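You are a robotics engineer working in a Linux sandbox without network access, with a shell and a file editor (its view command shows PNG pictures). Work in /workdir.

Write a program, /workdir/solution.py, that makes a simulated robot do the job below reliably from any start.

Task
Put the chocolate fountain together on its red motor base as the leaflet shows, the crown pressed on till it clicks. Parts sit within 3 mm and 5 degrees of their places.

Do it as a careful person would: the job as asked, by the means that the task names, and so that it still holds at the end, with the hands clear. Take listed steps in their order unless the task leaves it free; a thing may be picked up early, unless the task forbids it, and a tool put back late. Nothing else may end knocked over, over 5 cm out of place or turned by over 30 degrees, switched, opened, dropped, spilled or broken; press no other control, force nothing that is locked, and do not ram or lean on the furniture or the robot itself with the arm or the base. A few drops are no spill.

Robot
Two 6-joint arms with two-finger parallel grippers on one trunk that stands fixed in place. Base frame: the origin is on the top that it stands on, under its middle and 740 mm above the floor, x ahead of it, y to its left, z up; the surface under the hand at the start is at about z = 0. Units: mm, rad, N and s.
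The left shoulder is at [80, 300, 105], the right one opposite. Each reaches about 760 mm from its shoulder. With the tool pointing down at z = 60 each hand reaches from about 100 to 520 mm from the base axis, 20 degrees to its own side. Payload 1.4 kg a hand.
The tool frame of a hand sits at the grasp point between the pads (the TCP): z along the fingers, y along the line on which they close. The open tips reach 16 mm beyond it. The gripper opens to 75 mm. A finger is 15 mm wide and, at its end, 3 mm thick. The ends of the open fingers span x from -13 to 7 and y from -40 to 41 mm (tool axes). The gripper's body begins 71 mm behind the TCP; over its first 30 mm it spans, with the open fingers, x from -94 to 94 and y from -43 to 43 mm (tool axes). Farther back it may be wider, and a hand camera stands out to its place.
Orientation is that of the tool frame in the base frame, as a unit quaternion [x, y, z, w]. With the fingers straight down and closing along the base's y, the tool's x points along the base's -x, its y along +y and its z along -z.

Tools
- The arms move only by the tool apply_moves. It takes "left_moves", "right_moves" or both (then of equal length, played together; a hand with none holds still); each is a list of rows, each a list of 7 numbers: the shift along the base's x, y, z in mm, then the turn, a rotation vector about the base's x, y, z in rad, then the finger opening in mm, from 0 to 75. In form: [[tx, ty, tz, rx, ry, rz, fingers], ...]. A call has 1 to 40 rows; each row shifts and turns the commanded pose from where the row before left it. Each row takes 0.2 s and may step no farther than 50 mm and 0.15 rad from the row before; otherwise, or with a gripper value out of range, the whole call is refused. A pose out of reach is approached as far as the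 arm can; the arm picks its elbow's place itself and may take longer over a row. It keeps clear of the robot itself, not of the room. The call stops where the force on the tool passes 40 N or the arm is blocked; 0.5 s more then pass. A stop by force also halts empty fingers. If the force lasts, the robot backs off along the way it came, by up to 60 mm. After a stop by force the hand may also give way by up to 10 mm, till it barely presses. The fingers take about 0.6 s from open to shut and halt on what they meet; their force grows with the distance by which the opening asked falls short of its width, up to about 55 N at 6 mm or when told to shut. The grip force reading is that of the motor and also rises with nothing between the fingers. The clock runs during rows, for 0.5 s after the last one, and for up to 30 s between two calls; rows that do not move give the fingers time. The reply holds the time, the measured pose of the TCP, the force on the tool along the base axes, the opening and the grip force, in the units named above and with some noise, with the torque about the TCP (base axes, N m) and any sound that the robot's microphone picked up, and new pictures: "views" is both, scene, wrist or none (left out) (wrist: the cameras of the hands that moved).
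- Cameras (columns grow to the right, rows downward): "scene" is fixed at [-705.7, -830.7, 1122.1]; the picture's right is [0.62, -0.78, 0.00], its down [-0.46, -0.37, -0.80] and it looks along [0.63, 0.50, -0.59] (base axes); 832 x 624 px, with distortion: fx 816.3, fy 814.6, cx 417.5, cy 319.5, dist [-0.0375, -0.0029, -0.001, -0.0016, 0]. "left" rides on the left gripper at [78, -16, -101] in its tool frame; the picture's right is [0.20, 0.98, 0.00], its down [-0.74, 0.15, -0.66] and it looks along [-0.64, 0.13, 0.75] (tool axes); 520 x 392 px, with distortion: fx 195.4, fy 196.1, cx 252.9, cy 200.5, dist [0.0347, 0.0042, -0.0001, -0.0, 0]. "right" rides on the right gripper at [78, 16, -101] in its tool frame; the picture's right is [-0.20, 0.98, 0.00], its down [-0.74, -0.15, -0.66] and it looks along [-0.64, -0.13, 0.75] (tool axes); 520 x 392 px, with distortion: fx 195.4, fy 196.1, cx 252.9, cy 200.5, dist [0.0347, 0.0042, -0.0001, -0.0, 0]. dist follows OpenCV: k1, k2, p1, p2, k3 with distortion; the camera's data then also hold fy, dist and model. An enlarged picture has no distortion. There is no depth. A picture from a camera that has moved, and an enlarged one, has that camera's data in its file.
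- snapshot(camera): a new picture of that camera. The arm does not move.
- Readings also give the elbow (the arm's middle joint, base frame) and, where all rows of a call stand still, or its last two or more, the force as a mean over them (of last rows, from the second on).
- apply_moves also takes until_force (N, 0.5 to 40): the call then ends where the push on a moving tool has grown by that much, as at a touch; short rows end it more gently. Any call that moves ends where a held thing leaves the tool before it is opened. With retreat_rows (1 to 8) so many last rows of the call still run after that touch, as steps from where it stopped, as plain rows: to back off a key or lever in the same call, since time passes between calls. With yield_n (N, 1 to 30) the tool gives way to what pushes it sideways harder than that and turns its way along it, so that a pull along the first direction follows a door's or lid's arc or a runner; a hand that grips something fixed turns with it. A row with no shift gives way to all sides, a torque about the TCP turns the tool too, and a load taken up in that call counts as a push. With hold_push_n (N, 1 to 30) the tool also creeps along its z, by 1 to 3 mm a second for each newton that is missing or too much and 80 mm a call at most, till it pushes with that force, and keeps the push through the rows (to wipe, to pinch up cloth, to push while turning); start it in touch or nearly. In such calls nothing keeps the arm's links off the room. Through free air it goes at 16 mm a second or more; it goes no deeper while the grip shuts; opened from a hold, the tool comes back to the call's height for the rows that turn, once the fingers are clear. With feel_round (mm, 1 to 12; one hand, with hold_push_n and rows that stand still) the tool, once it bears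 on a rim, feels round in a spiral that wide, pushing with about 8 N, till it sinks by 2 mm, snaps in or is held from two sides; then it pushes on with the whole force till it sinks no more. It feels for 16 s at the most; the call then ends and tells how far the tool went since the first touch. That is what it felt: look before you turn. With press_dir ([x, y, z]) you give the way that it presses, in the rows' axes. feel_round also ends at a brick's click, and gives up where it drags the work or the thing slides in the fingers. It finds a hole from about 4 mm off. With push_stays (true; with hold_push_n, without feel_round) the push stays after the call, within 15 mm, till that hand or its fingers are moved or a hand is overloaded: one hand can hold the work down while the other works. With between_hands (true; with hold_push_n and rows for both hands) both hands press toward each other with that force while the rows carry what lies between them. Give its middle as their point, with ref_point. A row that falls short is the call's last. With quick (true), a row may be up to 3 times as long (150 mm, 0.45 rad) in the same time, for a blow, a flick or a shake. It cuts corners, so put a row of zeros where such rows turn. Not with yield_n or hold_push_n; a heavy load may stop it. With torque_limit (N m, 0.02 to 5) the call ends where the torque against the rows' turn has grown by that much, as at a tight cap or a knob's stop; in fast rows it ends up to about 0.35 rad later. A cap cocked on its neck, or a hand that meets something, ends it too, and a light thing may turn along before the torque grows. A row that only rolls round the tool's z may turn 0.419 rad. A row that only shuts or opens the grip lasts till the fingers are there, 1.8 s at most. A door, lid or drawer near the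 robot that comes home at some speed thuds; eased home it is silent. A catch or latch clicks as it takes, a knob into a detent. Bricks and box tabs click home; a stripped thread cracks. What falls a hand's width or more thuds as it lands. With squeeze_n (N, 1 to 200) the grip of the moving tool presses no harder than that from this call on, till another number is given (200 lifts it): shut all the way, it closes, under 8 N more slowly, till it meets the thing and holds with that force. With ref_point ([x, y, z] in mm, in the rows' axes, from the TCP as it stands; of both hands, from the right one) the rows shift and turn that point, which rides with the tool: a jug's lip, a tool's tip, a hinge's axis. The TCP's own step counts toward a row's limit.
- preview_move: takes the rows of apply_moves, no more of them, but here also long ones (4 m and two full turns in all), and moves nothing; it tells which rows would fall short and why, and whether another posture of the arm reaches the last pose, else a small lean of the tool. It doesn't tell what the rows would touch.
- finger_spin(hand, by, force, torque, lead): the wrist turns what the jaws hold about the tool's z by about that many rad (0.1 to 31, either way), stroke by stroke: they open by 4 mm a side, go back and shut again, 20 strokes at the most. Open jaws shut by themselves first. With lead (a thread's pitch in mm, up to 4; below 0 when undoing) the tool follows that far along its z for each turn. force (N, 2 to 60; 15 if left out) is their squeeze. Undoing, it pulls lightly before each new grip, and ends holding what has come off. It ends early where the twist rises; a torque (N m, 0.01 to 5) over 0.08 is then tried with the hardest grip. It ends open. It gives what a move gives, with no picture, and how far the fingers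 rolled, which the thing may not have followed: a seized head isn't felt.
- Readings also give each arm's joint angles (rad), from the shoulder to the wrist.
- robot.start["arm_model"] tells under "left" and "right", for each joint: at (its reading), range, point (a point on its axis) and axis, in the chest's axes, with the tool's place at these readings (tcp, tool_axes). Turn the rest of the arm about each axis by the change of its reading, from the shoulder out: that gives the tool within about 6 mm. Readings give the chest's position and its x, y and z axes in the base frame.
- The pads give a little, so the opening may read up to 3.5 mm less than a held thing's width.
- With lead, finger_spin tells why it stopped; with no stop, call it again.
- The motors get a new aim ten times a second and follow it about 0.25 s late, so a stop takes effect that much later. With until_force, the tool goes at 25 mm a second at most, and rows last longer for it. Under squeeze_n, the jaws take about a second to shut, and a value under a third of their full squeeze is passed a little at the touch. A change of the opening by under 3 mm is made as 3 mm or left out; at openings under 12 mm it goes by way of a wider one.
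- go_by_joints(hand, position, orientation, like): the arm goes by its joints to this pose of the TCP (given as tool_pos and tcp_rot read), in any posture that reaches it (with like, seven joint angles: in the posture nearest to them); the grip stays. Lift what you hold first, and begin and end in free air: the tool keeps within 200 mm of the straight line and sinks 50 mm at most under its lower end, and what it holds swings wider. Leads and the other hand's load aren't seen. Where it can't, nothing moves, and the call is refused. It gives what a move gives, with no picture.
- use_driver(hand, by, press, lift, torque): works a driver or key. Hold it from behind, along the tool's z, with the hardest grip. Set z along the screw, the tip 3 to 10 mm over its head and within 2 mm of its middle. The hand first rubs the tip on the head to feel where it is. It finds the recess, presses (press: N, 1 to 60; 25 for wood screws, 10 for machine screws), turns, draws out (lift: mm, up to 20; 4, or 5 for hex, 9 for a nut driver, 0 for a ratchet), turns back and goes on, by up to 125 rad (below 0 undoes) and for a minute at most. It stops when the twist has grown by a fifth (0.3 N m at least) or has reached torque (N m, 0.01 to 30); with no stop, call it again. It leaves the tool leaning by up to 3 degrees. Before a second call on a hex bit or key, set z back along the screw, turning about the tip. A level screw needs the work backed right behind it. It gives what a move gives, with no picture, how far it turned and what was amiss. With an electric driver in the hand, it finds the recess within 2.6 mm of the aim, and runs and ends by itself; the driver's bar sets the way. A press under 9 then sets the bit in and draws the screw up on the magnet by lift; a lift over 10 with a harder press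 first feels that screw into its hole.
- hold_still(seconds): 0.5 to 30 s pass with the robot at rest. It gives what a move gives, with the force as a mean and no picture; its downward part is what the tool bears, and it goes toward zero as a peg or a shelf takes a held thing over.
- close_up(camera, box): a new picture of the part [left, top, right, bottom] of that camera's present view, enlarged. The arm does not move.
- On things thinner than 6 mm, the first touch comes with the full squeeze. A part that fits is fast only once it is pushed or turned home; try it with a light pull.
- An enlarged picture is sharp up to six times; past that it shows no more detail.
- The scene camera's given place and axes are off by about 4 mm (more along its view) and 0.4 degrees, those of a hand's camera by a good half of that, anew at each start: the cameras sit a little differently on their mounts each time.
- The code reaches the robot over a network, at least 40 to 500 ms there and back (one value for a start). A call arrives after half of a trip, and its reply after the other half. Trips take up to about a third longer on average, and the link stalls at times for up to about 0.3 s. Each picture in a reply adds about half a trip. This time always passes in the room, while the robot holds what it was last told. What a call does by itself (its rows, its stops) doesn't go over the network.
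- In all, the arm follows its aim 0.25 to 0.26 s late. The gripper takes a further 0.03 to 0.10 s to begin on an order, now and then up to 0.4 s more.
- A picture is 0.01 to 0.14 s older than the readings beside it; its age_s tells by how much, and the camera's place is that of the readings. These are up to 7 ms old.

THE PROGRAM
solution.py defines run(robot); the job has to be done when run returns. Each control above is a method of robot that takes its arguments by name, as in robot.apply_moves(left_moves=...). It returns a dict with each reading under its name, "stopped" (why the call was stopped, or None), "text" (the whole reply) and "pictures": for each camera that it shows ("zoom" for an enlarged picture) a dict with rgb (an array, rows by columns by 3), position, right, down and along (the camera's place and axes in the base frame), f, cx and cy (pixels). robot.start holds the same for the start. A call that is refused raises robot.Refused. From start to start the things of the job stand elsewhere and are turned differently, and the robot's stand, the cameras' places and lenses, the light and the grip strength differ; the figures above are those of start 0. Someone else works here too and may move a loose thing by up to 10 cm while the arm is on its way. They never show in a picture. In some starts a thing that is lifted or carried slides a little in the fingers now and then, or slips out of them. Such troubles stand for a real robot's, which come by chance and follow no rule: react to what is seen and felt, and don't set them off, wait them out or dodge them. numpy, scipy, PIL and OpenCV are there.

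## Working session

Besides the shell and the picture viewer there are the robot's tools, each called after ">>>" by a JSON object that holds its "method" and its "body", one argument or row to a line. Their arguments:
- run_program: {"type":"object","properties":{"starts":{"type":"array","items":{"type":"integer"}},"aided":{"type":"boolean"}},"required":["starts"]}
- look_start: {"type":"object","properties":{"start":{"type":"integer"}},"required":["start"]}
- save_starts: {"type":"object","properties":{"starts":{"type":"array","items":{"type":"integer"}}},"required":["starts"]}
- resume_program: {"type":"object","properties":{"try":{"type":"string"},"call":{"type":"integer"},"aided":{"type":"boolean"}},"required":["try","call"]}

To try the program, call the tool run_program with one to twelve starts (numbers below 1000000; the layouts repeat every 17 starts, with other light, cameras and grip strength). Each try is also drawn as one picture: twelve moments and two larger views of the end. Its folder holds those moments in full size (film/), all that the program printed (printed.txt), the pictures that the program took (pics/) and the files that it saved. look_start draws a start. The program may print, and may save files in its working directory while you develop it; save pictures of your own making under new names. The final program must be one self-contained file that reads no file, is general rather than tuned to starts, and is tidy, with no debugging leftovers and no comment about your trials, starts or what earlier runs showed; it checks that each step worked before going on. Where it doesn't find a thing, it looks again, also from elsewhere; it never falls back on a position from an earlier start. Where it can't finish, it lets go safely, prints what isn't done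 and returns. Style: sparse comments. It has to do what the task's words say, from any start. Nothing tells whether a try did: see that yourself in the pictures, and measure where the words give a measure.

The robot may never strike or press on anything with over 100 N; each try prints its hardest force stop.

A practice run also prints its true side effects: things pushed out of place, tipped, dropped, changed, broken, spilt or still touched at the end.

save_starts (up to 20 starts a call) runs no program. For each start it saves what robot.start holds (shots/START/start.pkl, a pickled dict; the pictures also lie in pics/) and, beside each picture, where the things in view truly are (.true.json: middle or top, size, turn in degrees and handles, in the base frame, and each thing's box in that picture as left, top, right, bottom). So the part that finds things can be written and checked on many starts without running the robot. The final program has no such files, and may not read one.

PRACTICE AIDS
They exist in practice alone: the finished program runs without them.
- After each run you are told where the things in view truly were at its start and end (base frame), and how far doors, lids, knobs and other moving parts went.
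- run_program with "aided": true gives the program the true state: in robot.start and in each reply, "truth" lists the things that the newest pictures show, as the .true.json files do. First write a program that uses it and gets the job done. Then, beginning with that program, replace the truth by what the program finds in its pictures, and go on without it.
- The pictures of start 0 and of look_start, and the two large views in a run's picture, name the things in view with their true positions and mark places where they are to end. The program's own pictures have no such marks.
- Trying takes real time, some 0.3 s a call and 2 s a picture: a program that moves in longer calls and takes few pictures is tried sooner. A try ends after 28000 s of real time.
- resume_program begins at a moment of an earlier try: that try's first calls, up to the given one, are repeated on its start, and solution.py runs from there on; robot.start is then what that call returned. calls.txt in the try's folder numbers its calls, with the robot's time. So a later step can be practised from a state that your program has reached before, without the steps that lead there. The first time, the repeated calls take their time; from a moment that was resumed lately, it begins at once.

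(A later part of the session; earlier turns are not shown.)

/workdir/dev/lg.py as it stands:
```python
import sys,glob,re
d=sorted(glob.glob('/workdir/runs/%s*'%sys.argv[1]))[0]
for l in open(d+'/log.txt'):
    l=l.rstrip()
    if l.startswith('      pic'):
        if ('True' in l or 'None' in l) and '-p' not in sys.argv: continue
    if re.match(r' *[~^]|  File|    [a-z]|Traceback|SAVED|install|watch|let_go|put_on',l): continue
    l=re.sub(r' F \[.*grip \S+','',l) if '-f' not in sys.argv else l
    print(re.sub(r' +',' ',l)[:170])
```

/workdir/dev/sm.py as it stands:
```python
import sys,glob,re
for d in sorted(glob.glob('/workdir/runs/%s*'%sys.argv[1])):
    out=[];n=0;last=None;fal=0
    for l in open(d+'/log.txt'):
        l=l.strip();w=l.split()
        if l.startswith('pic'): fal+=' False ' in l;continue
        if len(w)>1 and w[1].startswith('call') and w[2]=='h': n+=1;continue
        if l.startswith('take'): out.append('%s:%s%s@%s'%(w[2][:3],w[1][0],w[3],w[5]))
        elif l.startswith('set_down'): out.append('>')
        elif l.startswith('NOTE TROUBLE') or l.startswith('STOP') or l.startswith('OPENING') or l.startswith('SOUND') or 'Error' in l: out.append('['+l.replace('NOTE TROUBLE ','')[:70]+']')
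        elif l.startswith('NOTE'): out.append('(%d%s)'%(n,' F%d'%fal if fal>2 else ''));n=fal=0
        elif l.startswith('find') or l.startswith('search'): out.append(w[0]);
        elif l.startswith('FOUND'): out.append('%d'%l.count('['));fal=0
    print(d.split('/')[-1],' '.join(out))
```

```bash
cd /workdir; cat src/f_arm.py src/g_plan.py
```

```text
HAND_BALLS = np.array([(x, y, -72, 17) for x in (-80, -44, -8) for y in (-30, 0, 30)]
                      + [(-44, 0, z, 33) for z in (-105, -135, -166)] + [(x, 0, -118, 12) for x in (0, 22, 44)], float)
FINGER_BALLS = np.array([(-2, 2, 10, 6), (-6, 4, -4, 10), (-6, 8, -24, 13), (-28, 7, -20, 11), (-7, 12, -46, 14),
                         (-34, 12, -42, 14), (-60, 12, -45, 14), (-82, 12, -55, 12)], float)
# Link, share of its length, offset from its line, radius.
LINK_BALLS = [(0, 0, 0, 48), (0, 0.33, 0, 42), (0, 0.66, 0, 42), (1, 0, 0, 48), (1, 0.07, 55, 42), (1, 0.28, 44, 38),
              (1, 0.5, 31, 36), (1, 0.75, 15, 38), (2, 0, 0, 42), (2, 0.5, 0, 40), (2, 1, 0, 36)]


class Arm:
    """One arm: what its readings mean in truth, and how to steer its sticky joints."""
    SLOP = np.array([2.5, 1.5, 1.5, 2, 2, 3]) / 1000
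    FRICTION = np.array([6, 10, 11, 11, 8, 7]) / 1000
    STIFFNESS = np.array([80, 80, 80, 10, 10, 10]) * 1000

    def __init__(self, robot, side, belief):
        self.robot, self.side, self.belief = robot, side, belief
        self.chain = Chain(robot.start["arm_model"][side])
        self.lag = np.outer([-1, 1], self.FRICTION)
        self.load = self.grip = self.camera = self.q = None
        self.heard, self.pinch, self.wary = "", 0, False
        belief.add((side, "offset"), [0.015, 0.02, 0.025, 0.055, 0.04, 0.06])
        belief.add((side, "sag"), [0, 0.03, 0.04, 0.06, 0.04, 0])
        belief.add((side, "slop"), self.SLOP)
        belief.add((side, "mount"), [11, 5, 5, 0.005, 0.012, 0.001])
        self.read(robot.start)
        self.command, self.width = self.q, 75

    def read(self, reply):
        self.note(np.array(reply[self.side + "_tool_pos"]), Rotation.from_quat(reply[self.side + "_tcp_rot"]).as_matrix())
        self.opening, self.force = reply[self.side + "_opening"], np.array(reply[self.side + "_wrist_force"])
        self.heard += str(reply.get("heard") or "")

    def note(self, p, R):
        q = self.chain.inverse(p, R)[0]
        if self.q is not None:
            self.travelled(np.abs(q - self.q))
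        self.q = q

    def travelled(self, way):
        """The gears' play is new after a move, and the model of the arm is a little less sure."""
        self.belief.forget((self.side, "slop"), np.exp(-np.maximum(way - 0.0015, 0) / 0.01), self.SLOP)
        self.belief.loosen((self.side, "offset"), 0.0012 * np.sqrt(way))

    def error(self, q):
        offset, sag, slop = (self.belief[self.side, key] for key in ("offset", "sag", "slop"))
        return offset + slop + sag * self.chain.screws(q)[1]

    def mount(self):
        error = self.belief[self.side, "mount"]
        E = rot(error[3:])
        return E, self.chain.foot + error[:3] - E @ self.chain.foot

    def links(self, q):
        (E, t), (*points, R) = self.mount(), self.chain.links(q + self.error(q))
        return [p @ E.T + t for p in points] + [E @ R]

    def pose(self, q=None):
        return self.links(self.q if q is None else q)[-2:]

    def jacobian(self):
        screws, lever = self.chain.screws(self.q + self.error(self.q))
        blocks = dict(offset=screws.T, slop=screws.T, sag=screws.T * lever, mount=shifted(-self.chain.foot))
        return sum(self.belief.columns((self.side, key), block) for key, block in blocks.items())

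    def solve(self, p, R):
        """The readings at which the tool truly has a pose, and their room to the limits."""
        E, t = self.mount()
        q, room = self.chain.inverse((p - t) @ E, E.T @ R)
        q = q - self.error(q - self.error(q))
        return q, np.minimum(room + 0.04, np.minimum(q - self.chain.low, self.chain.high - q).min(-1))

    def balls(self, q, opening, load=None):
        """Centres and radii of balls that cover the arm's links, then its hand and the load (in tool axes)."""
        *joints, p, R = self.links(q)
        local = [HAND_BALLS, [(*(self.camera.pivot + [6, 0, -8]), 17)]]
        local += [(FINGER_BALLS + [0, opening / 2, 0, 0]) * [1, s, 1, 1] for s in (1, -1)]
        if load is not None:
            local.append(np.insert(load.cloud(25), 3, 3, axis=1))
        local = np.vstack(local)
        normal = unit(np.cross(joints[2] - joints[1], polar(q[..., 0] + np.pi / 2)))
        links = np.stack([joints[i] + t * (joints[i + 1] - joints[i]) + off * normal for i, t, off, _ in LINK_BALLS], -2)
        hand = p[..., None, :] + local[:, :3] @ np.swapaxes(R, -1, -2)
        return np.concatenate([links, hand], -2), np.r_[[b[3] for b in LINK_BALLS], local[:, 3]]

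    def blockers(self, q=None):
        q = self.q if q is None else q
        centres, radii = self.balls(q, self.opening)
        n = len(LINK_BALLS) + len(HAND_BALLS)
        used = np.r_[:len(LINK_BALLS), n - 3:n + 1]
        links = Balls(np.vstack([centres[used], self.chain.foot + 40 * UP]), np.r_[radii[used], 50])
        return hand_hulls(*self.pose(q), self.opening) + [links]

    def rows(self, commands):
        P, R = self.chain.forward(np.vstack([self.command, commands]))
        return np.c_[np.diff(P, axis=0), rotvec(R[1:] @ R[:-1].transpose(0, 2, 1)), np.full(len(commands), self.width)]

    def play(self, commands, **options):
        """Sends joint commands as rows."""
        rows = self.rows(commands)
        splits = np.maximum(norm(rows[:, :3], axis=1) / 42, norm(rows[:, 3:6], axis=1) / 0.13).astype(int) + 1
        commands = np.vstack([np.linspace(a, b, n + 1)[1:] for a, b, n in zip([self.command, *commands], commands, splits)])
        for batch in np.split(commands, range(40, len(commands), 40)):
            reply = self.robot.apply_moves(**{self.side + "_moves": self.rows(batch).tolist()}, **options)
            self.read(reply)
            halt = reply["stopped"] or "out of reach" in reply["text"]
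            self.command = self.q if halt else batch[-1]
            if self.load and abs(self.opening - self.pinch) > 3.5:
                self.pinch = self.opening
                raise Trouble("the %s slipped in the fingers" % self.load.name)
            if halt:
                self.wary = True
                raise Trouble("the %s arm was held up (%s)" % (self.side, reply["stopped"] or "out of reach"))

    def follow(self, path, free=True):
        """Goes along a path of readings, leading each joint by its friction; in free air it learns that lead."""
        steps = np.diff(np.vstack([self.q, path]), axis=0)
        way = np.abs(steps).sum(0)
        up = 0.5 + 0.5 * np.sign(steps) * (way > 0.0012)
        self.play(path + self.lag[0] * (1 - up) + self.lag[1] * up, **(dict(until_force=30) if self.wary and free else {}))
        if free:
            miss = np.clip(path[-1] - self.q, -0.05, 0.05)
            gain = np.where(np.abs(miss) > 0.008, 0.6, 0.25)
            self.lag += gain * miss * np.array([1 - 0.3 * up[-1], 0.7 + 0.3 * up[-1]])

    def sweep(self, *postures, pace=1.0):
        """Readings row by row along straight lines in joint space, eased at both ends."""
        path = []
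        for a, b in zip((self.q,) + postures, postures):
            line = np.linspace(a, b, 12)
            P, R = self.chain.forward(line)
            turn = norm(rotvec(R[1:] @ R[:-1].transpose(0, 2, 1)), axis=1).max()
            n = int(11 * max(norm(np.diff(P, axis=0), axis=1).max() / 24, turn / 0.07) / pace) + 1
            path.append(a + np.outer(0.5 - 0.5 * np.cos(np.pi * np.arange(1, n + 1) / n), b - a))
        return np.vstack(path)

    def glide(self, p, R, stride=8.0, free=True):
        """Takes the tool along a straight line to a pose."""
        p0, R0 = self.pose()
        turn = rotvec(R @ R0.T)
        t = np.linspace(0, 1, int(max(norm(p - p0) / stride, norm(turn) / 0.04)) + 2)[1:, None]
        path, room = self.solve(p0 + t * (p - p0), rot(t * turn) @ R0)
        if room.min() < -0.02 or np.abs(np.diff(np.vstack([self.q, path]), axis=0)).max() > 0.3:
            raise Trouble("the hand cannot go that way")
        self.follow(path, free)

    def fingers(self, width, **options):
        self.width = width
        self.play(np.array([self.command] * 2), **options)

    def push(self, rest, point, force):
        """Leans the joints from a resting command so that a point of the hand presses straight down."""
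        levers = (self.chain.screws(self.q + self.error(self.q))[0] @ shifted(point).T)[:, 2]
        self.play(np.linspace(self.command, rest - force * levers / self.STIFFNESS, 4)[1:])
MAST = Balls(np.r_[[[0, 0, 20], [0, 0, 70]], np.linspace([-5, 0, 115], [-175, 0, 580], 16), [[-165, 0, 640], [-135, 0, 710]]],
             np.r_[52, 45, [26] * 16, 40, 75])
PADS = {"basin": (0, 0, 15.5), "auger": (-3, 0, 9)}
TIP = (3.5, 0, 15.5)
PIN = 31.7
HEADINGS = np.arange(36) * np.pi / 18


def pose_for(load, foot, axis, R):
    """The tool pose nearest the axes R that gives a load this foot and axis."""
    R = rot(swing(R @ load.axis, axis)) @ R
    return foot - R @ load.foot, R


class Grip:
    """How a part is meant to sit in the fingers: pinched at a height where it has a width, its axis tilted to them."""

    def __init__(self, name, height, width, tilt):
        self.height, self.width, self.open = height, width, min(width + 25, 75)
        axis = np.array([-np.sin(tilt), 0, -np.cos(tilt)])
        self.load = Body(name, PADS.get(name, TIP) - height * axis, axis)

    def poses(self, body):
        x, _, z = -self.load.axis
        if body.lying:
            R = about(body.axis, rad([0, -12, 12, -24, 24])) @ hand_rotation(bearing(x * body.axis), 0)
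        else:
            R = hand_rotation(HEADINGS, np.arctan2(x * body.axis[2], z * body.axis[2]))
        return pose_for(self.load, body.foot, body.axis, R)


def grips(name, height, width, *tilts):
    return [Grip(name, height, width, tilt) for tilt in rad(tilts)]


class Step:
    """How a part is put on. Heights are those of its foot above its support's foot. At each gate's height the
    part's mouth has to pass an edge, with no more sideways error than the gate allows."""

    def __init__(self, support, hover, gates, seat, holds, mouth=0.0, stop=-1.5, guided=False, depths=(7,), rests=None):
        self.support, self.hover, self.gates, self.seat, self.grips = support, hover, gates, seat, holds
        self.mouth, self.stop, self.guided, self.depths = mouth, seat + stop, guided, depths
        self.rests = [seat] + (rests or [height for height, _ in gates])


STEPS = {
    "basin": Step("base", 112, [(101, 4), (88, 1.5)], 67, grips("basin", 7, 25.6, 30, 20, 38)),
    "tower": Step("basin", 46, [(33, 4), (19.1, 0.7)], 2.3, grips("tower", 72, 44, 42, 50, 58)),
    "large": Step("tower", 164, [(135.5, 4), (105.2, 2.6), (75.2, 1.2)], 43.5, grips("large", 23, 50, 48, 44, 54),
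                  mouth=18.5, guided=True),
    "medium": Step("tower", 164, [(135.5, 2.6), (105.2, 1.2)], 75.7, grips("medium", 23, 45, 42, 48, 35, 54),
                   mouth=18.5, guided=True),
    "small": Step("tower", 164, [(135.5, 0.6)], 105.7, grips("small", 23, 40, 42, 48, 35, 54), mouth=18.5),
    "auger": Step("tower", 166, [(154, 1.8)], 19, grips("auger", 148, 12, 80, 90, 73, 100), stop=3, depths=(7, 13),
                  rests=[PIN]),
    "crown": Step("tower", 188, [(169.4, 2), (154, 0.6)], 144.4, grips("crown", 5, 40, 42, 48, 35)),
}
LYING_GRIPS = {"auger": grips("auger", 70, 22, 90, -90, 105, -70),
               "tower": grips("tower", 138, 34, 70, 58) + grips("tower", 78, 44, 90, -90, 110, -70),
               "crown": grips("crown", 10, 40, 90, -90, 115, -115, 62, -62)}


def relay_grips(body):
    """Grips for moving a part on the table; those for an upturned crown can lay it on its side."""
    if body.lying:
        return LYING_GRIPS[body.name]
    if body.axis[2] < 0:
        return grips("crown", 12, 40, 228, 232, 133)
    usual = STEPS[body.name].grips[0]
    return grips(body.name, usual.height, usual.width, *((40, 55, 28) if body.name == "tower" else (35, 20, 48, 6)))


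class Space:
    """What an arm has to keep clear of."""

    def __init__(self, arm, points, balls):
        self.arm, self.tree = arm, KDTree(np.vstack(points))
        self.centres, self.radii = np.vstack([c for c, _ in balls]), np.concatenate([r for _, r in balls])

    def gap(self, q, opening, load=None):
        """The least distance from the arm at these readings to anything else, up to 40 mm."""
        C, r = self.arm.balls(q, opening, load)
        gap = np.minimum(self.tree.query(C, distance_upper_bound=95)[0] - r, 40)
        n = len(LINK_BALLS)
        rigid = n + len(HAND_BALLS) + 1
        gap[..., :3] = 40
        gap[..., :rigid] = np.minimum(gap[..., :rigid], C[..., :rigid, 2] - r[:rigid] + 6)
        gap[..., rigid:] = np.minimum(gap[..., rigid:], C[..., rigid:, 2] - r[rigid:] + 18)
        squares = (C * C).sum(-1)[..., None] - 2 * C @ self.centres.T + (self.centres ** 2).sum(1)
        gap = np.minimum(gap, (np.sqrt(np.maximum(squares, 0)) - self.radii).min(-1) - r - 8)
        own = np.concatenate([C[..., :4, :], np.broadcast_to(self.arm.chain.foot + 40 * UP, C[..., :1, :].shape)], -2)
        apart = norm(C[..., n:, None, :] - own[..., None, :, :], axis=-1).min(-1) - r[n:] - 52
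        return np.minimum(gap.min(-1), apart.min(-1))

    def merit(self, p, R, opening, load=None):
        """How good each row of poses is to pass through; below zero it won't do."""
        q, room = self.arm.solve(p, np.broadcast_to(R, p.shape + (3,)))
        room = room.min(-1)
        merit = np.full(len(q), -9.0)
        ok = room > 0.05
        if ok.any():
            gap = self.gap(q[ok], opening, load).min(-1)
            ease = 1 - 0.25 * np.abs(q[ok, :, 4]).max(-1) - 0.06 * np.abs(q[ok, :, 5]).max(-1)
            merit[ok] = np.minimum((gap - 3) / 25, 1) * np.minimum(room[ok] / 0.22, 1) * ease
        return merit

    def route(self, goal, opening, load=None):
        """Postures on a free way to the goal, or None."""
        arm, start = self.arm, self.arm.q
        tilts = [np.arccos(np.clip(-arm.pose(q)[1][2, 2], -1, 1)) for q in (start, goal)]
        yaw, out, z = combinations(np.linspace(start[0], goal[0], 3), [170, 270, 370], [170, 260, 340, 420])
        tilt = np.maximum(np.mean(tilts), (z - 110) / 300)
        vias, room = arm.solve(arm.chain.foot + out[:, None] * polar(yaw) + np.outer(z, UP), hand_rotation(yaw, tilt))
        lifted = [arm.solve(p + np.outer([50, 100, 160], UP), np.array([R] * 3)) for p, R in map(arm.pose, (start, goal))]
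        vias, room = (np.concatenate(a) for a in zip((vias, room), *lifted))
        vias = vias[room > 0.05]
        nodes = np.vstack([start, goal, vias[self.gap(vias, opening, load) > 12]])
        for clearance in (24, 14, 6):
            way = self.search(nodes, clearance, opening, load)
            if way:
                return nodes[way[1:]]
        return None

    def search(self, nodes, clearance, opening, load):
        """The shortest chain of free straight moves from the first posture to the second."""
        ends = self.gap(nodes, opening, load) - 3
        cost = norm((nodes[:, None] - nodes) * [1.5, 1.5, 1.2, 0.8, 0.6, 0.3], axis=-1) + 0.15
        checked = set()
        for _ in range(200):
            total, previous = dijkstra(cost, indices=0, return_predecessors=True)
            if not np.isfinite(total[1]):
                break
            way = [1]
            while way[0]:
                way.insert(0, previous[way[0]])
            for i, j in set(zip(way, way[1:])) - checked:
                checked.add((i, j))
                t = np.linspace(0, 1, int(cost[i, j] * 22) + 3)
                rise = 3 * clearance * cost[i, j]
                need = np.minimum(clearance, np.minimum(ends[i] + rise * t, ends[j] + rise * (1 - t)))
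                if (self.gap(nodes[i] + np.outer(t, nodes[j] - nodes[i]), opening, load) < need).any():
                    cost[i, j] = 0
                    break
            else:
                return way
        return None
```

```bash
cd /workdir; cat src/h_bench.py src/i_find.py src/j_survey.py
```

```text
class Bench:
    """The robot, the parts and what else stands on the table, as far as the cameras tell."""

    def __init__(self, robot):
        self.robot, self.belief = robot, Belief()
        pictures = robot.start["pictures"]
        self.arms = [Arm(robot, side, self.belief) for side in ("left", "right")]
        for arm in self.arms:
            arm.camera = Camera(self.belief, arm.side, pictures[arm.side], arm)
        self.scene = Camera(self.belief, "scene", pictures["scene"])
        self.parts = {name: Part(self.belief, name) for name in SHAPES}
        self.stack = [self.parts["base"]]
        self.clutter = np.zeros((0, 3))

    def other(self, arm):
        return self.arms[arm is self.arms[0]]

    def known(self, but=()):
        return [part for part in self.parts.values() if part.guess and part not in but]

    def settle(self, camera, view=None):
        """Brings a view up to date with the estimate."""
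        view = camera.aim(view)
        view.blockers = [MAST] + [b for arm in self.arms for b in arm.blockers()]
        return view

    def picture(self, camera, points=None, border=0.0):
        """A new view, enlarged on the points if any are given."""
        if points is None:
            return self.settle(camera, camera.read(self.robot.snapshot(camera=camera.name)["pictures"][camera.name]))
        lens = camera.aim()
        uv = lens.project(points)
        uv = uv[lens.inside(uv, 0)]
        if not len(uv):
            return self.picture(camera)
        low, high = uv.min(0), uv.max(0)
        share = ((high - low + 2 * border * lens.scale(points.mean(0)) + 8) / lens.size).max()
        half = np.clip(max(share, lens.scale(points.mean(0)) / 5.5), 1 / 6, 1) * lens.size / 2
        centre = np.clip((low + high) / 2, half, lens.size - half)
        box = [int(round(v)) for v in (*(centre - half), *(centre + half))]
        return self.settle(camera, camera.read(self.robot.close_up(camera=camera.name, box=box)["pictures"]["zoom"]))

    def doubt(self, camera, part, play=0.1):
        """How a part's pose before a camera depends on the estimate, and its covariance."""
        middle = part.body.middle
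        H = shifted(middle) @ (part.jacobian() - camera.jacobian())
        depth = (middle - camera.aim().eye) * (0.012 if part.name == "auger" else 0.003)
        noise = block_diag(play ** 2 * np.eye(3) + np.outer(depth, depth), 0.004 ** 2 * np.eye(3))
        return H, H @ self.belief.P @ H.T + noise

    def spread(self, camera, part):
        """How far from the estimate a part may show, across the line of sight."""
        H = np.cross(unit(part.body.middle - camera.aim().eye), self.doubt(camera, part)[0][:3].T)
        return np.sqrt(np.diag(H.T @ self.belief.P @ H).max())

    def measure(self, camera, view, part, doubts=(0, 2.5, 7), along=()):
        """Fits a part, and others along with it, allowing for ever larger moves; returns None where it is hidden."""
        self.settle(camera, view)
        group = [part, *(p for p in along if p is not part)]
        others, before = [p.body for p in self.known(group)], self.belief.P
        good = 0.43 if part.name in ("auger", "tower") else 0.5
        best = None
        for doubt in doubts:
            self.belief.P = before.copy()
            part.loosen(doubt)
            H, S = self.doubt(camera, part, 0.5 if group[1:] else 0.1)
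            match = fit(view, [p.body for p in group], S, others)
            if match.count < 30:
                break
            strain = match.twist @ np.linalg.solve(S, match.twist)
            score = match.score - 0.018 * min(doubt, 7)
            if best is None or score - 0.004 * strain > best[0]:
                best = score - 0.004 * strain, score, match, H, S, self.belief.P
            if match.score > good + 0.1 and strain < 16:
                break
        self.belief.P = before
        if best is None:
            return None
        _, score, match, H, S, P = best
        if score < good:
            return False
        self.belief.P = P
        self.belief.absorb(H, S, match)
        return True

    def look(self, camera, *parts, doubts=(0, 2.5, 7), focus=None):
        """Takes a picture of some parts and measures each; the fountain is first found as a whole."""
        stacked = [part for part in parts if part in self.stack]
        unsure = stacked and self.stack[1:] and self.spread(camera, stacked[0]) > 1.2
        points = np.vstack([part.body.cloud(25) for part in (*parts, *(self.stack if unsure else ()))])
        if focus is not None and not unsure:
            points = points[norm(points - focus, axis=1) < 60]
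        if not self.settle(camera).sees(points).any():
            return [None] * len(parts)
        view = self.picture(camera, points, 3 + 3 * max(self.spread(camera, part) for part in parts))
        whole = unsure and self.measure(camera, view, self.stack[0], along=self.stack)
        found = [self.measure(camera, view, part, (0,) if part in self.stack[1:] else doubts) for part in parts]
        return [True if whole and part in stacked else result for part, result in zip(parts, found)]

    def likeliest(self, part, cameras, choices, spread=(2, 2, 2, 0.04, 0.04, 0.04), favour=0.0):
        """The index of the pose of a part that the cameras bear out best, or None, and the views taken."""
        points = np.vstack([body.cloud(25) for body in choices])
        views = [(camera, self.picture(camera, points, 12)) for camera in cameras if self.settle(camera).sees(points).any()]
        others, scores = [p.body for p in self.known([part])], np.zeros(len(choices))
        for camera, view in views:
            for i, body in enumerate(choices):
                match = fit(view, [body], spread, others)
                paint = likeness(view, match.bodies[0], np.zeros((1, 3)), others)[0][0] if part.name == "crown" else 1
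                scores[i] += max(match.score * min(paint / 0.3, 1) - 0.4, -0.05) * (match.count >= 30)
        self.note(part.name, scores)
        scores[0] += favour
        return scores.argmax() if scores.max() > 0.12 else None, views

    def space(self, arm, but=(), hollow=None, postures=None):
        """The obstacles for an arm, less some parts and a column round a point."""
        other = self.other(arm)
        points = [part.body.cloud(9) for part in self.known(but) if part.on not in self.arms]
        if hollow is not None:
            points = [P[norm(level(P - hollow), axis=1) > 45] for P in points]
        balls = [other.balls(q, other.width, other.load and other.load.local) for q in postures or [other.q]]
        return Space(arm, [self.clutter, *points], [(MAST.centres, MAST.radii), *balls])
PAINT = dict(base="red", crown="red", tower="pale", auger="dark", basin="steel", large="steel", medium="steel", small="steel")
CELL = 5
TABLE = np.stack(np.meshgrid(np.arange(-60, 760, CELL), np.arange(-850, 900, CELL), 0.0, indexing="ij"), -1)[:, :, 0]


def paint_maps(view):
    """Which pixels show the table's wood, and which have each of the parts' colours."""
    if "paint" not in view.maps:
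        smooth = cv2.GaussianBlur(view.rgb.astype(np.float32) / 255, (0, 0), 0.8)
        hsv = cv2.cvtColor(smooth, cv2.COLOR_RGB2HSV)
        hue, sat, value = np.moveaxis(hsv, 2, 0)
        uv = view.project(np.array(combinations(np.linspace(80, 450, 30), np.linspace(-450, 500, 60), [0])).T)
        h, s, v = view.sample(hsv, uv[None])[0].T
        bare = view.inside(uv) & (h > 25) & (h < 55) & (s > 0.2) & (s < 0.8) & (v > 0.25)
        h, s = (np.median(np.r_[x[bare], [usual] * 20]) for x, usual in ((h, 36), (s, 0.5)))
        glare = np.clip((value - 0.85) / 0.15, 0, 1)
        wood = (hue > h - 11) & (hue < h + 10 + 10 * glare) & (sat > 0.55 * s) & (sat < s + 0.33) & (value > 0.2)
        view.maps["paint"] = dict(wood=wood, red=((hue < 17) | (hue > 340)) & (sat > 0.45) & (value > 0.12),
                                  pale=(sat < 0.8 * s) & (value > 0.3), steel=sat < 0.75 * s, dark=value < 0.42,
                                  paper=(sat < 0.45 * s) & (value > 0.45),
                                  sheen=~wood & (value > 0.97) & (hue > 40) & (hue < 63) & (sat > 0.08))
    return view.maps["paint"]


def likeness(view, body, shifts, others=()):
    """For a body at each shift: how much of it has its colour, and how much of the table round it is bare."""
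    maps, cloud = paint_maps(view), body.cloud(body.shape.radius / 2)
    inner = 0.9 * (cloud[np.linspace(0, len(cloud) - 1, 30).astype(int)] - body.middle) + body.middle
    ways = polar(np.arange(33) * np.pi / 16)
    rim = level(cloud[(cloud @ ways.T).argmax(0)]) + 12 * ways
    run = np.r_[0, np.cumsum(norm(np.diff(rim, axis=0), axis=1))]
    ring = np.array([np.interp(np.arange(18) * run[-1] / 18, run, x) for x in rim.T]).T
    shares = []
    for points, paint in ((inner, PAINT[body.name]), (ring, "wood")):
        P = shifts[:, None] + points
        seen = view.sees(P[0], others) if len(P) == 1 else True
        shares.append((view.lookup(maps[paint], P) & seen).sum(1) / max(np.mean(seen), 0.5) / len(points))
    return shares


def auger_likeness(view, body):
    """Near 1 where a dark rod is thick at its foot, ribbed further on and thin at its top."""
    side = body.frame(view.eye)[1]

    def dark(low, high, *offsets):
        height, offset = combinations(np.linspace(low, high, 15), offsets)
        return view.lookup(paint_maps(view)["dark"], body.foot + np.outer(height, body.axis) + np.outer(offset, side)).mean()

    shares = [dark(5, 155, 0), dark(3, 14, -7, 7), 1 - dark(138, 157, -10, 10), 1 - dark(-25, -10, 0), 1 - dark(170, 185, 0)]
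    return 1.15 * np.prod(np.minimum(0.3 + np.array(shares), 1))


def table_scores(view, body, places):
    """How well a body, shifted to each place, matches the colours and edges of a view."""
    scores = np.minimum(np.prod(likeness(view, body, places), 0) / 0.4, 1)
    scores[scores < 0.4] = 0
    cells = np.where(scores[:, None] > 0, np.rint(places / 45) * 45, np.nan)
    for cell in np.unique(cells[scores > 0], axis=0):
        here = (cells == cell).all(1)
        line = Outline(view, [body.moved(shift=cell)], (), cell, 4.0)
        uv = line.uv + np.einsum("nij,mj->mni", line.motion[..., :3], places[here] - cell)
        scores[here] *= view.edge_score(uv, line.normal, 4).sum(1) / (len(line.uv) + 20)
    return scores


def judge(view, body, others):
    """Fits a body on the table; returns how well it then matches, and the body."""
    tip = 0.05 if body.name == "tower" else 0.01
    spread = [12, 12, 1.5, tip, tip, 0.06] if body.lying else [7, 7, 3, 0.01, 0.01, 0.01]
    match = fit(view, [body], spread, others)
    body = match.bodies[0]
    paint, bare = likeness(view, body, np.zeros((1, 3)), others)
    merit = match.score * min(match.count / 40, 1) * min(paint[0] / 0.5, 1) * min(bare[0] / 0.5, 1)
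    if body.name == "auger":
        merit *= auger_likeness(view, body)
    return merit, resting(body.name, body.middle, body.axis)


def sightings(view, name, others, lying):
    """Places on the table where a view seems to show a part, as (merit, body), the best first."""
    shape = SHAPES[name]
    places = TABLE.reshape(-1, 3)
    middles = places + (SIDES[name] if lying else shape.height / 2) * UP
    near = cv2.dilate(paint_maps(view)[PAINT[name]].astype(np.uint8), np.ones((9, 9)))
    places = places[view.sees(middles) & view.lookup(near, middles)]
    for body in others:
        if not body.lying:
            places = places[norm(level(places - body.foot), axis=1) > body.shape.radius + 0.7 * shape.radius]
    if not len(places):
        return []
    axes = polar(np.arange(24) * np.pi / 24) if lying else [UP]
    scores = np.array([table_scores(view, resting(name, 0 * UP, axis), places) for axis in axes])
    score, turn, found = scores.max(0), scores.argmax(0), []
    while len(found) < 4 + 6 * lying and score.max() > 0.05:
        i = score.argmax()
        score[norm(places - places[i], axis=1) < 40] = 0
        for axis in (axes[turn[i]], -axes[turn[i]]) if lying else axes:
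            found.append(judge(view, resting(name, places[i], axis), others))
    return sorted(found, key=lambda f: -f[0])


def disc(radius):
    return cv2.getStructuringElement(cv2.MORPH_ELLIPSE, (2 * int(radius / CELL) + 1,) * 2)


def skyline(heights):
    """Points on the tops and sides of a height map of the table."""
    heights, places = cv2.dilate(heights, np.ones((2, 2)))[::2, ::2], TABLE[::2, ::2]
    floor = cv2.erode(heights, np.ones((3, 3)))
    return np.vstack([(places + (heights - drop)[..., None] * UP)[(heights - drop >= floor) & (heights > drop)]
                      for drop in range(0, 300, 15)])
class Survey(Bench):
    """Finds the parts and maps what else stands on the table."""
    SWEEPS = [((-65, -20, 25), (240, 240, 0.45)), ((-85, -40, 5, 50, 80), (185, 195, 0.3))]

    def __init__(self, robot):
        super().__init__(robot)
        self.bare, self.seen, self.white = (np.zeros(TABLE.shape[:2], int) for _ in range(3))
        self.own = (np.abs(TABLE[..., 0] - 20) < 70) & (np.abs(TABLE[..., 1]) < 430)
        self.clutter = skyline(np.clip(165 + 1.8 * (TABLE[..., 0] - 480), 165, 290) * ~self.own)

    def travel(self, arm, goal):
        route = self.space(arm).route(goal, arm.width, arm.load and arm.load.local)
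        if route is None:
            raise Trouble("there is no free way for the %s arm" % arm.side)
        arm.follow(arm.sweep(*route, pace=0.7 if arm.load else 1.0))
        arm.wary = False

    def park(self, arm):
        outward = np.sign(arm.chain.foot[1])
        yaw, out = combinations(outward * np.array([0.7, 0.2, 1.2, -0.3]), [190, 250])
        p, R = arm.chain.foot + out[:, None] * polar(yaw) + 300 * UP, hand_rotation(yaw, 0.65)
        merit = self.space(arm).merit(p[:, None], R[:, None], arm.width)
        i = np.argmax(merit - 0.02 * np.arange(len(p)) + arm.wary * RNG.uniform(0, 0.5, len(p)))
        goal = arm.solve(p[i], R[i])[0]
        if np.abs(goal - arm.q).max() > 0.05:
            self.travel(arm, goal)

    def rise(self):
        for arm in self.arms:
            p, R = arm.pose()
            arm.glide(p + 60 * UP, about(np.cross(UP, polar(arm.q[0])), -0.25) @ R)

    def overview(self):
        return self.scene, self.picture(self.scene, TABLE[12:-30:10, 60:-35:10].reshape(-1, 3) + 50 * UP, 40)

    def outlooks(self, yaws, stance):
        """Yields views of the table, from the fixed camera and from each hand as it turns."""
        out, z, tilt = np.array([stance, (200, 290, 0.65), (200, 360, 0.95)]).T
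        for arm in self.arms:
            self.park(arm)
        yield self.overview()
        for arm in self.arms:
            for yaw in np.sign(arm.chain.foot[1]) * rad(yaws):
                P, R = arm.chain.foot + np.outer(out, polar(yaw)) + np.outer(z, UP), hand_rotation(yaw, tilt)
                for i in np.flatnonzero(self.space(arm).merit(P[:, None], R[:, None], arm.width) > 0.1)[:1]:
                    with contextlib.suppress(Trouble):
                        self.travel(arm, arm.solve(P[i], R[i])[0])
                    yield arm.camera, self.picture(arm.camera)
                    if abs(yaw) == rad(abs(yaws[0])):
                        yield self.overview()
            self.park(arm)

    def review(self, camera, view):
        """Measures the known parts in a view, and with them the camera; tells whether any was found."""
        parts = [p for p in self.known() if p.on not in self.arms and view.sees(p.body.cloud(25)).mean() > 0.3]
        parts.sort(key=lambda p: norm(p.body.middle - view.eye) / np.sqrt(p.body.shape.radius))
        if parts[1:]:
            self.measure(camera, view, parts[0], (0,), along=parts)
        found = [self.measure(camera, view, part, (0,)) for part in parts]
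        self.settle(camera, view)
        return any(found)

    def identify(self, part, views, clues, fallen):
        """Weighs the places where the views show a part; returns the body if one is well borne out."""
        others = [p.body for p in self.known([part])]
        for lying in [True] if part.name == "auger" else [False, True][:1 + (fallen and part.name in SIDES)]:
            clues += [(body, []) for merit, body in sightings(views[-1], part.name, others, lying)[:2] if merit > 0.35]
        for body, votes in clues:
            for view in views[len(votes):]:
                clear = view.sees(body.cloud(15), others).mean() > 0.7 and view.scale(body.middle) > 0.3
                votes.append(max(judge(view, body, others)[0] - 0.45, -0.12) if clear else 0)
        free = [(sum(votes), body) for body, votes in clues if all(norm(body.middle - b.middle) > 40 for b in others)]
        support, body = max(free, key=lambda clue: clue[0], default=(0, None))
        return body if support > 0.2 else None

    def find(self, parts, first=False):
        """Looks round until the parts are found; the first time it also maps the whole table."""
        views, clues = [], {part: [] for part in parts}
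        for part in parts:
            part.drop()
        for sweep in self.SWEEPS:
            charts = []
            for camera, view in self.outlooks(*sweep):
                steady = self.review(camera, view) or camera is self.scene
                views.append(view)
                for part in [part for part in parts if not part.guess]:
                    body = self.identify(part, views, clues[part], not first)
                    if body:
                        part.lay(body, 12)
                        self.measure(camera, view, part, (0,))
                if steady or any(self.spread(camera, part) < 10 for part in self.known()):
                    charts.append(self.settle(camera, view))
                if not first and all(part.guess for part in parts):
                    break
            for view in charts:
                self.chart(view)
            self.map_clutter()
            if all(part.guess for part in parts):
                return True
        return False

    def find_fountain(self):
        """Finds the base again, with all that is on it."""
        base = self.stack[0]
        if not self.stack[1:]:
            return self.find([base])
        views = (pair for sweep in self.SWEEPS for pair in self.outlooks(*sweep))
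        base.lost = not any(self.measure(camera, view, base, (0, 10, 50), along=self.stack) for camera, view in views)
        return not base.lost

    def chart(self, view):
        """Notes where a view shows the bare table and where something else."""
        maps = paint_maps(view)
        covered = np.zeros(maps["wood"].shape, np.uint8)
        for part in self.known():
            uv = view.project(part.body.cloud(15))
            if view.inside(uv).any():
                cv2.fillConvexPoly(covered, cv2.convexHull(uv[uv[:, 0] > -1e4].astype(np.int32)), 1)
        seen = view.sees(TABLE.reshape(-1, 3)).reshape(self.bare.shape) & ~view.lookup(cv2.dilate(covered, disc(25)), TABLE)
        seen &= ~view.lookup(maps["sheen"], TABLE)
        self.bare += seen & view.lookup(cv2.erode(np.uint8(maps["wood"]), np.ones((2, 2))), TABLE)
        self.white += seen & view.lookup(maps["paper"], TABLE)
        self.seen += seen

    def map_clutter(self):
        """What never showed as bare table is taken for a box, or for a leaflet leaning back where it is white."""
        for part in self.known():
            if part.on is None:
                near = KDTree(level(part.body.cloud(12))).query(TABLE, distance_upper_bound=18)[0]
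                self.bare += np.isfinite(near)
        taken = cv2.morphologyEx(np.uint8((self.seen > 0) & (self.bare == 0) & ~self.own), cv2.MORPH_OPEN, disc(12))
        paper = cv2.morphologyEx(np.uint8(2 * self.white > self.seen) * taken, cv2.MORPH_CLOSE, disc(40))
        paper = cv2.dilate(cv2.morphologyEx(paper, cv2.MORPH_OPEN, disc(90)), disc(40))
        front = np.maximum.accumulate(np.where(taken, -60, TABLE[..., 0]))
        self.heights = taken * np.where((paper > 0) & (front > 150), np.minimum(1.8 * (TABLE[..., 0] - front), 280), 125)
        self.clutter = skyline(self.heights)
```

```bash
cd /workdir; cat src/k_handle.py src/m_run.py; cat dev/devlog.py dev/build.py
```

```text
class Handler(Survey):
    """Takes parts up, sets them down and moves them to where they are easier to take."""
    SQUEEZE = 30

    def __init__(self, robot):
        super().__init__(robot)
        self.setbacks, self.borders = 0, None

    def whim(self):
        """After a setback, choices are varied."""
        return RNG.uniform(0.4, 1) if self.setbacks else 1.0

    def around(self, arm, part):
        """The obstacles for a hand that works on a part."""
        return self.space(arm, [part], self.stack[0].body.foot if part.on else None)

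    def approach(self, body):
        """The distances at which a hand halts on its way to a part."""
        return np.array([95, 45, 15, 0] if body.middle[2] < 82 else [55, 35, 15, 0])

    def best_grasp(self, space, body, grip):
        P, R = grip.poses(body)
        back = self.approach(body)[[0, 1, 3], None]
        line = np.concatenate([P[:, None] - back * R[:, None, :, 2], P[:, None] + 50 * UP], 1)
        merit = space.merit(line, R[:, None], grip.open)
        i = merit.argmax()
        return merit[i], R[i]

    def take(self, arm, part, grip):
        R = self.best_grasp(self.around(arm, part), part.body, grip)[1]
        arm.grip, arm.width = grip, grip.open

        def goal(back):
            body = part.body
            p, axes = pose_for(grip.load, body.foot, body.axis, R)
            return p - back * axes[:, 2], axes

        far, *halts = self.approach(part.body)
        self.travel(arm, arm.solve(*goal(far))[0])
        if part.name == "crown" and self.setbacks and not part.on:
            self.check_attitude(arm, part)
        for back in halts + [0] * 4:
            part.loosen(0.5)
            if not self.look(arm.camera, part)[0] and back > 0 and not self.look(self.scene, part, doubts=(0,))[0]:
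                raise Lost(part)
            miss = goal(0)[0] - arm.pose()[0]
            if norm(level(miss)) < 1.8 and abs(miss[2]) < 1.3:
                break
            arm.glide(*goal(back), free=back > 0)
        p, R = arm.pose()
        local, on_table = part.body.moved(R.T, -R.T @ p), part.on is None
        arm.fingers(0, squeeze_n=self.SQUEEZE)
        if abs(arm.opening - grip.width + 1) > 4:
            raise Lost(part)
        pinch, axis = local.at(grip.height) * [1, 0, 1], unit(local.axis * [1, 0, 1])
        part.put(Body(part.name, pinch - grip.height * axis, axis), Part.HELD, 1.5, arm)
        arm.load, arm.pinch = part, arm.opening
        self.weigh(arm)
        if on_table:
            for height in (20, 50):
                arm.glide(p + height * UP, R)
            self.look(arm.camera, part)

    def check_attitude(self, arm, part):
        """Only from close by does it show which way up the crown has come to rest."""
        body = part.body
        choices = [resting(part.name, body.middle, axis) for axis in (body.axis, UP, -UP, *polar(HEADINGS[::2]))]
        best, views = self.likeliest(part, [arm.camera], choices, [6, 6, 4, 0.03, 0.03, 0.12], favour=0.04)
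        if best:
            part.lay(choices[best], 8)
            self.measure(*views[0], part)
            if part.body.axis @ body.axis < 0.95:
                raise Trouble("the %s has turned over" % part.name)

    def check_load(self, arm):
        """Finds out whether a hand still has its load, and how far that has slid; tells whether it is held as meant."""
        part, arm.load = arm.load, None
        for _ in range(2):
            arm.fingers(0, squeeze_n=self.SQUEEZE)
        if arm.opening < 5:
            part.drop()
            return False
        arm.load, arm.pinch = part, arm.opening
        slides, body = np.arange(-6, 84, 6), part.body
        best, views = self.likeliest(part, [arm.camera, self.scene], [body.moved(shift=-s * body.axis) for s in slides])
        if best is not None:
            part.put(part.local.moved(shift=-slides[best] * part.local.axis), Part.HELD, 2.5, arm)
        for camera, view in views:
            self.measure(camera, view, part)
        return abs(arm.opening - arm.grip.width + 1) < 3 and (best is None or slides[best] < 10)

    def weigh(self, arm):
        self.belief.loosen((arm.side, "sag"), [0, 0.008, 0.01, 0.015, 0.01, 0])

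    def withdraw(self, arm):
        """Takes the open hand back from what it held, by the roomiest short way."""
        p, R = arm.pose()
        ways = np.array([unit(up * UP - back * R[:, 2]) for back, up in ((1, 0), (1, 0.5), (1, 1.5), (0, 1))])
        line = p + ways[:, None] * np.array([[25], [55]])
        q, room = arm.solve(line, np.broadcast_to(R, line.shape + (3,)))
        gap = self.space(arm).gap(q, arm.width)
        merit = np.minimum(gap, 20).sum(1) + 500 * np.minimum(room.min(1) - 0.04, 0)
        if room[merit.argmax()].min() > 0:
            arm.glide(line[merit.argmax(), -1], R, free=False)

    def let_go(self, arm):
        arm.load = None
        arm.fingers(arm.grip.open)
        self.weigh(arm)
        self.withdraw(arm)

    def free_places(self, part, count):
        """Poses for a part on the bare table, well away from everything else."""
        things = KDTree(level(np.vstack([self.clutter, *(p.body.cloud(12) for p in self.known([part]))])))
        places = TABLE[(self.bare > 0) & (TABLE[..., 0] > 100)]
        found, fallen = [], part.body.axis[2] < 0.7
        for place in RNG.permutation(places[(places[:, :2] @ self.borders[:, :2].T + self.borders[:, 2] < 0).all(1)])[:3000]:
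            lying = part.name == "auger" or fallen and (part.name == "crown" or part.name == "tower" and len(found) % 3)
            body = resting(part.name, place, polar(RNG.uniform(-np.pi, np.pi)) if lying else UP)
            cloud = level(body.cloud(20))
            inside = (cloud[:, :2] @ self.borders[:, :2].T + self.borders[:, 2] < 0).all() and cloud[:, 0].min() > 80
            if inside and things.query(cloud)[0].min() > 25:
                found.append(body)
            if len(found) == count:
                break
        return found

    def set_down(self, arm, body):
        part = arm.load
        R = self.best_grasp(self.space(arm), body, arm.grip)[1]
        self.travel(arm, arm.solve(*pose_for(part.local, body.foot + 45 * UP, body.axis, R))[0])
        for height in (30, 15, 5, -1.5):
            part.loosen(0.3)
            for camera in (arm.camera, self.scene):
                self.look(camera, part)
            p, R = pose_for(part.local, body.foot + height * UP, body.axis, R)
            arm.glide(p, R, stride=5, free=False)
            if arm.pose()[0][2] > p[2] + 6:
                break
        part.lay(part.body, 1.5)
        self.let_go(arm)
        self.look(arm.camera, part)

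    def put_aside(self, arm):
        """Sets the load down on the table near the hand."""
        space, here = self.space(arm), arm.load.body.middle
        options = [(self.best_grasp(space, body, arm.grip)[0] / (200 + norm(body.middle - here)), body)
                   for body in self.free_places(arm.load, 150)]
        merit, body = max(options, key=lambda option: option[0], default=(0, None))
        if merit <= 0:
            raise Trouble("there is no room to set the %s down" % arm.load.name)
        self.set_down(arm, body)

    def relay(self, part, finishes):
        """Moves a part to a place where one of the finishes (merit, arm, grip) can take it."""
        spaces = {arm: self.space(arm, [part]) for arm in self.arms}
        starts = [(self.best_grasp(spaces[arm], part.body, grip)[0] * self.whim() * 0.93 ** rank, arm, grip)
                  for arm in self.arms for rank, grip in enumerate(relay_grips(part.body))]
        starts = sorted((s for s in starts if s[0] > 0), key=lambda s: -s[0])[:4]
        best = (0, None, None, None)
        for body in self.free_places(part, 100 if part.body.axis[2] > 0.7 else 400) if starts else ():
            then = max((merit * self.best_grasp(spaces[arm], body, grip)[0] for merit, arm, grip in finishes), default=0)
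            for merit, arm, grip in starts:
                if merit * then > best[0]:
                    merit *= then * self.best_grasp(spaces[arm], body, grip)[0] / (1 + norm(body.middle - part.body.middle) / 1500)
                    best = max(best, (merit, arm, grip, body), key=lambda option: option[0])
        _, arm, grip, body = best
        if arm is None:
            raise Trouble("no hand can get at the %s" % part.name)
        self.take(arm, part, grip)
        self.set_down(arm, body)
def run(robot):
    job = Job(robot)
    try:
        job.survey()
        for name in STEPS:
            job.install(job.parts[name])
        print("The fountain is put together and its crown has clicked.")
    except (Trouble, robot.Refused) as trouble:
        job.give_up()
        left = [name for name in STEPS if job.parts[name] not in job.stack]
        print("Stopped, because %s. Not put on: %s." % (trouble, ", ".join(left) or "nothing"))
import sys,os,pickle,time,json,glob,traceback,copy
import built as B
from built import *
np.set_printoptions(precision=1,suppress=True,linewidth=170)
NAMES={'fountain motor base':'base','fountain basin':'basin','fountain tower':'tower','large fountain tier':'large','medium fountain tier':'medium','small fountain tier':'small','fountain auger':'auger','fountain crown':'crown'}
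CFG=json.load(open('/workdir/dev/cfg.json'))
F=open('log.txt','w',buffering=1)
def log(*a): print(*a,file=F)
class Proxy:
    def __init__(s,robot): s.__dict__.update(r=robot,n=0,start=robot.start,truth={})
    def __getattr__(s,k):
        f=getattr(s.r,k)
        if k=='Refused': return f
        def g(**kw):
            s.n+=1;r=f(**kw)
            if r.get('stopped'): log('   STOP',s.n,r['stopped'])
            for kk in r:
                if 'out of reach' in kk: log('   STOP',s.n,'SHORT',r[kk])
            if r.get('heard'): log('   SOUND',s.n,r['heard'])
            for t in r.get('truth') or []:
                if t['name'] in NAMES: s.truth[NAMES[t['name']]]=t
            return r
        return g
ST={'k':0,'fits':[]}
_fit=B.fit
def fit2(view,bodies,S,others=(),pivot=None):
    m=_fit(view,bodies,S,others,pivot);ST['fits'].append((m,S));return m
B.fit=fit2
_measure=B.Bench.measure
def measure(self,camera,view,part,*a,**k):
    ST['fits']=[];ok=_measure(self,camera,view,part,*a,**k)
    if not hasattr(view,'id'): ST['k']+=1;view.id=ST['k'];view.im=view.rgb.copy()
    log('      pic%d call%d %s %s %s'%(view.id,self.robot.n,camera.name,part.name+'*'*bool(k.get('along')),ok),' | '.join('%.2f n%d s%.0f %s'%(m.score,m.count,m.twist@np.linalg.solve(S,m.twist),m.twist[:3]) for m,S in ST['fits']))
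    self.settle(camera,view)
    L=Outline(view,[part.body],[p.body for p in self.known([part])],np.zeros(3),5.)
    for u in L.uv: cv2.circle(view.im,tuple(np.rint(u*16).astype(int)),12,(0,255,0) if ok else (255,0,255),-1,cv2.LINE_AA,4)
    os.makedirs('v',exist_ok=True);im=view.im.copy();cv2.putText(im,'%d %s'%(view.id,camera.name),(5,18),0,.6,(255,255,0),2);cv2.imwrite('v/%03d.jpg'%view.id,im[...,::-1])
    return ok
B.Bench.measure=measure
def trace(self,part,target):
    height,error,lean=self.offset(part)
    if part.on in self.arms: error=self.split(part.on,error)
    a=part.on if part.on in self.arms else None;t=self.robot.truth.get(part.name)
    log('  %s call%d h %.1f err %s lean %.1f -> %.1f'%(part.name,self.robot.n,height,error[:2],np.degrees(lean),target),*(('F',a.force,'lag',1e3*(a.command-a.q),'grip %.1f'%a.opening) if a else ()),*((t['foot_top_z'],t['tilt']) if t else ()))
B.Job.trace=trace
_play=B.Arm.play
def play(self,*a,**k):
    o=self.opening;l=self.load
    try: _play(self,*a,**k)
    finally:
        if l and abs(self.opening-o)>1.2: log('   OPENING',self.robot.n,o,self.opening)
B.Arm.play=play
B.Job.note=lambda self,*a: log('NOTE',*[np.round(x,2).tolist() if isinstance(x,np.ndarray) else x for x in a],'call',self.robot.n)
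def wrap(cls,name):
    f=getattr(cls,name)
    def g(self,*a,**k):
        d=lambda x: getattr(x,'side',None) or getattr(x,'name',None) or (round(float(x),2) if isinstance(x,float) else '%.0f'%np.degrees(np.arctan2(-x.load.axis[0],-x.load.axis[2])) if isinstance(x,Grip) else '')
        log(name,*[d(x) for x in a],'call',self.robot.n,'t%.0f'%(time.time()-T0));return f(self,*a,**k)
    setattr(cls,name,g)
T0=time.time()
B.Job.ATTEMPTS=CFG.get('attempts',5)
for n in CFG.get('wrap',[]):
    if hasattr(B.Job,n): wrap(B.Job,n)
def save(job,tag):
    r=job.robot;job.robot=None
    for a in job.arms: a.robot=None
    pickle.dump((job,r.n),open('state_%s.pkl'%tag,'wb'));job.robot=r
    for a in job.arms: a.robot=r
    log('SAVED',tag,'call',r.n)
B.Job.checkpoint=save
def main(robot):
    robot=Proxy(robot)
    if CFG.get('raw'): return __import__(CFG['raw']).main(robot,CFG)
    if CFG.get('resume'):
        job,robot.n=pickle.load(open('/workdir/runs/'+CFG['resume'],'rb'));job.robot=robot
        for a in job.arms: a.robot=robot
    else:
        job=Job(robot)
        job.survey()
        log('FOUND',*['%s %s'%(p.name,p.body.middle[:2].round()) for p in job.known()],'call',robot.n)
    try:
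        if CFG.get('exp'): return __import__(CFG['exp']).main(job)
        for n in STEPS:
            if job.parts[n] in job.stack: continue
            save(job,n)
            job.install(job.parts[n])
            if n==CFG.get('last'): break
        print('DONE')
    except Exception as e:
        log(traceback.format_exc());print('FAILED',repr(e))
import glob,sys
src=''.join(open(f).read().rstrip('\n')+'\n\n\n' for f in sorted(glob.glob('/workdir/src/[a-z]_*.py'))).rstrip('\n')+'\n'
open('/workdir/dev/built.py','w').write(src)
if len(sys.argv)>1 and sys.argv[1]=='final': open('/workdir/solution.py','w').write(src)
else: open('/workdir/solution.py','w').write(open('/workdir/dev/wrap.py').read())
```

```bash
cd /workdir; python dev/sm.py 041; ls runs | tail -8; python dev/lg.py 041_start11 | sed -n '/install auger/,$p' | cut -c1-170 | head -120
```

```text
041_start11 find 8 bas:l20@22 (6) tow:r50@73 (7) lar:l44@127 (12) med:l42@193 (9) sma:r35@255 > [STOP 268 stopped in row 9 (right hand): the held thing left the tool; ] [OPENING 268 38.9 10.9] [the small slipped in the fingers call 268] search (1) find sma:l48@283 (5) aug:l90@334 > aug:r90@364 [the auger would not go on its pin call 528] (60) [the auger would not go on its pin call 611] (30) [the auger would not go on its pin call 693] (30) search (0) aug:r90@707 (5) [the auger is not where it should be call 740] search (1) cro:l42@751 [SOUND 796 snap] (14)
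041_start12 find 8 bas:l20@22 (8) tow:r42@81 (10) lar:l48@146 [STOP 157 stopped in row 5 (left hand): the held thing left the tool; t] [OPENING 157 48.4 36.7] [the large slipped in the fingers call 157] [STOP 158 stopped in row 1 (left hand): the held thing left the tool; t] [the left arm was held up (stopped in row 1 (left hand): the held thing] lar:l54@162 [the large is not where it should be call 165] search (1) find lar:l48@175 [STOP 190 stopped in row 5 (left hand): the held thing left the tool; t] [OPENING 190 48.4 2.2] [the large slipped in the fingers call 190] search (0) find lar:l44@204 (10) med:l42@270 (13) sma:l42@342 (13) aug:l90@417 (12) cro:l42@502 [STOP 519 stopped in row 6 (left hand): the held thing left the tool; t] [OPENING 519 39.4 0.0] [the crown slipped in the fingers call 519] search (1) find cro:l42@533 (0) [SOUND 601 snap] (17)
041_start15 find 8 bas:l30@22 (7) tow:r42@77 (7) lar:l48@127 (11) med:l42@195 (13 F3) sma:l42@256 (9) aug:l-90@318 > aug:l80@355 (10) cro:l42@427 [SOUND 517 snap] (22)
041_start9 find 8 bas:l30@22 (6) tow:r42@73 (8) search (1) find lar:l48@140 (11) med:l42@207 (8) sma:l42@265 (6) aug:l90@318 > aug:l90@347 (13) search (1) find cro:r90@442 [the crown is not where it should be call 445] search (0) find cro:r48@468 (0) [SOUND 621 snap] (39)
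038_start8
038_start9
039_start9
040_start9
041_start11
041_start12
041_start15
041_start9
```

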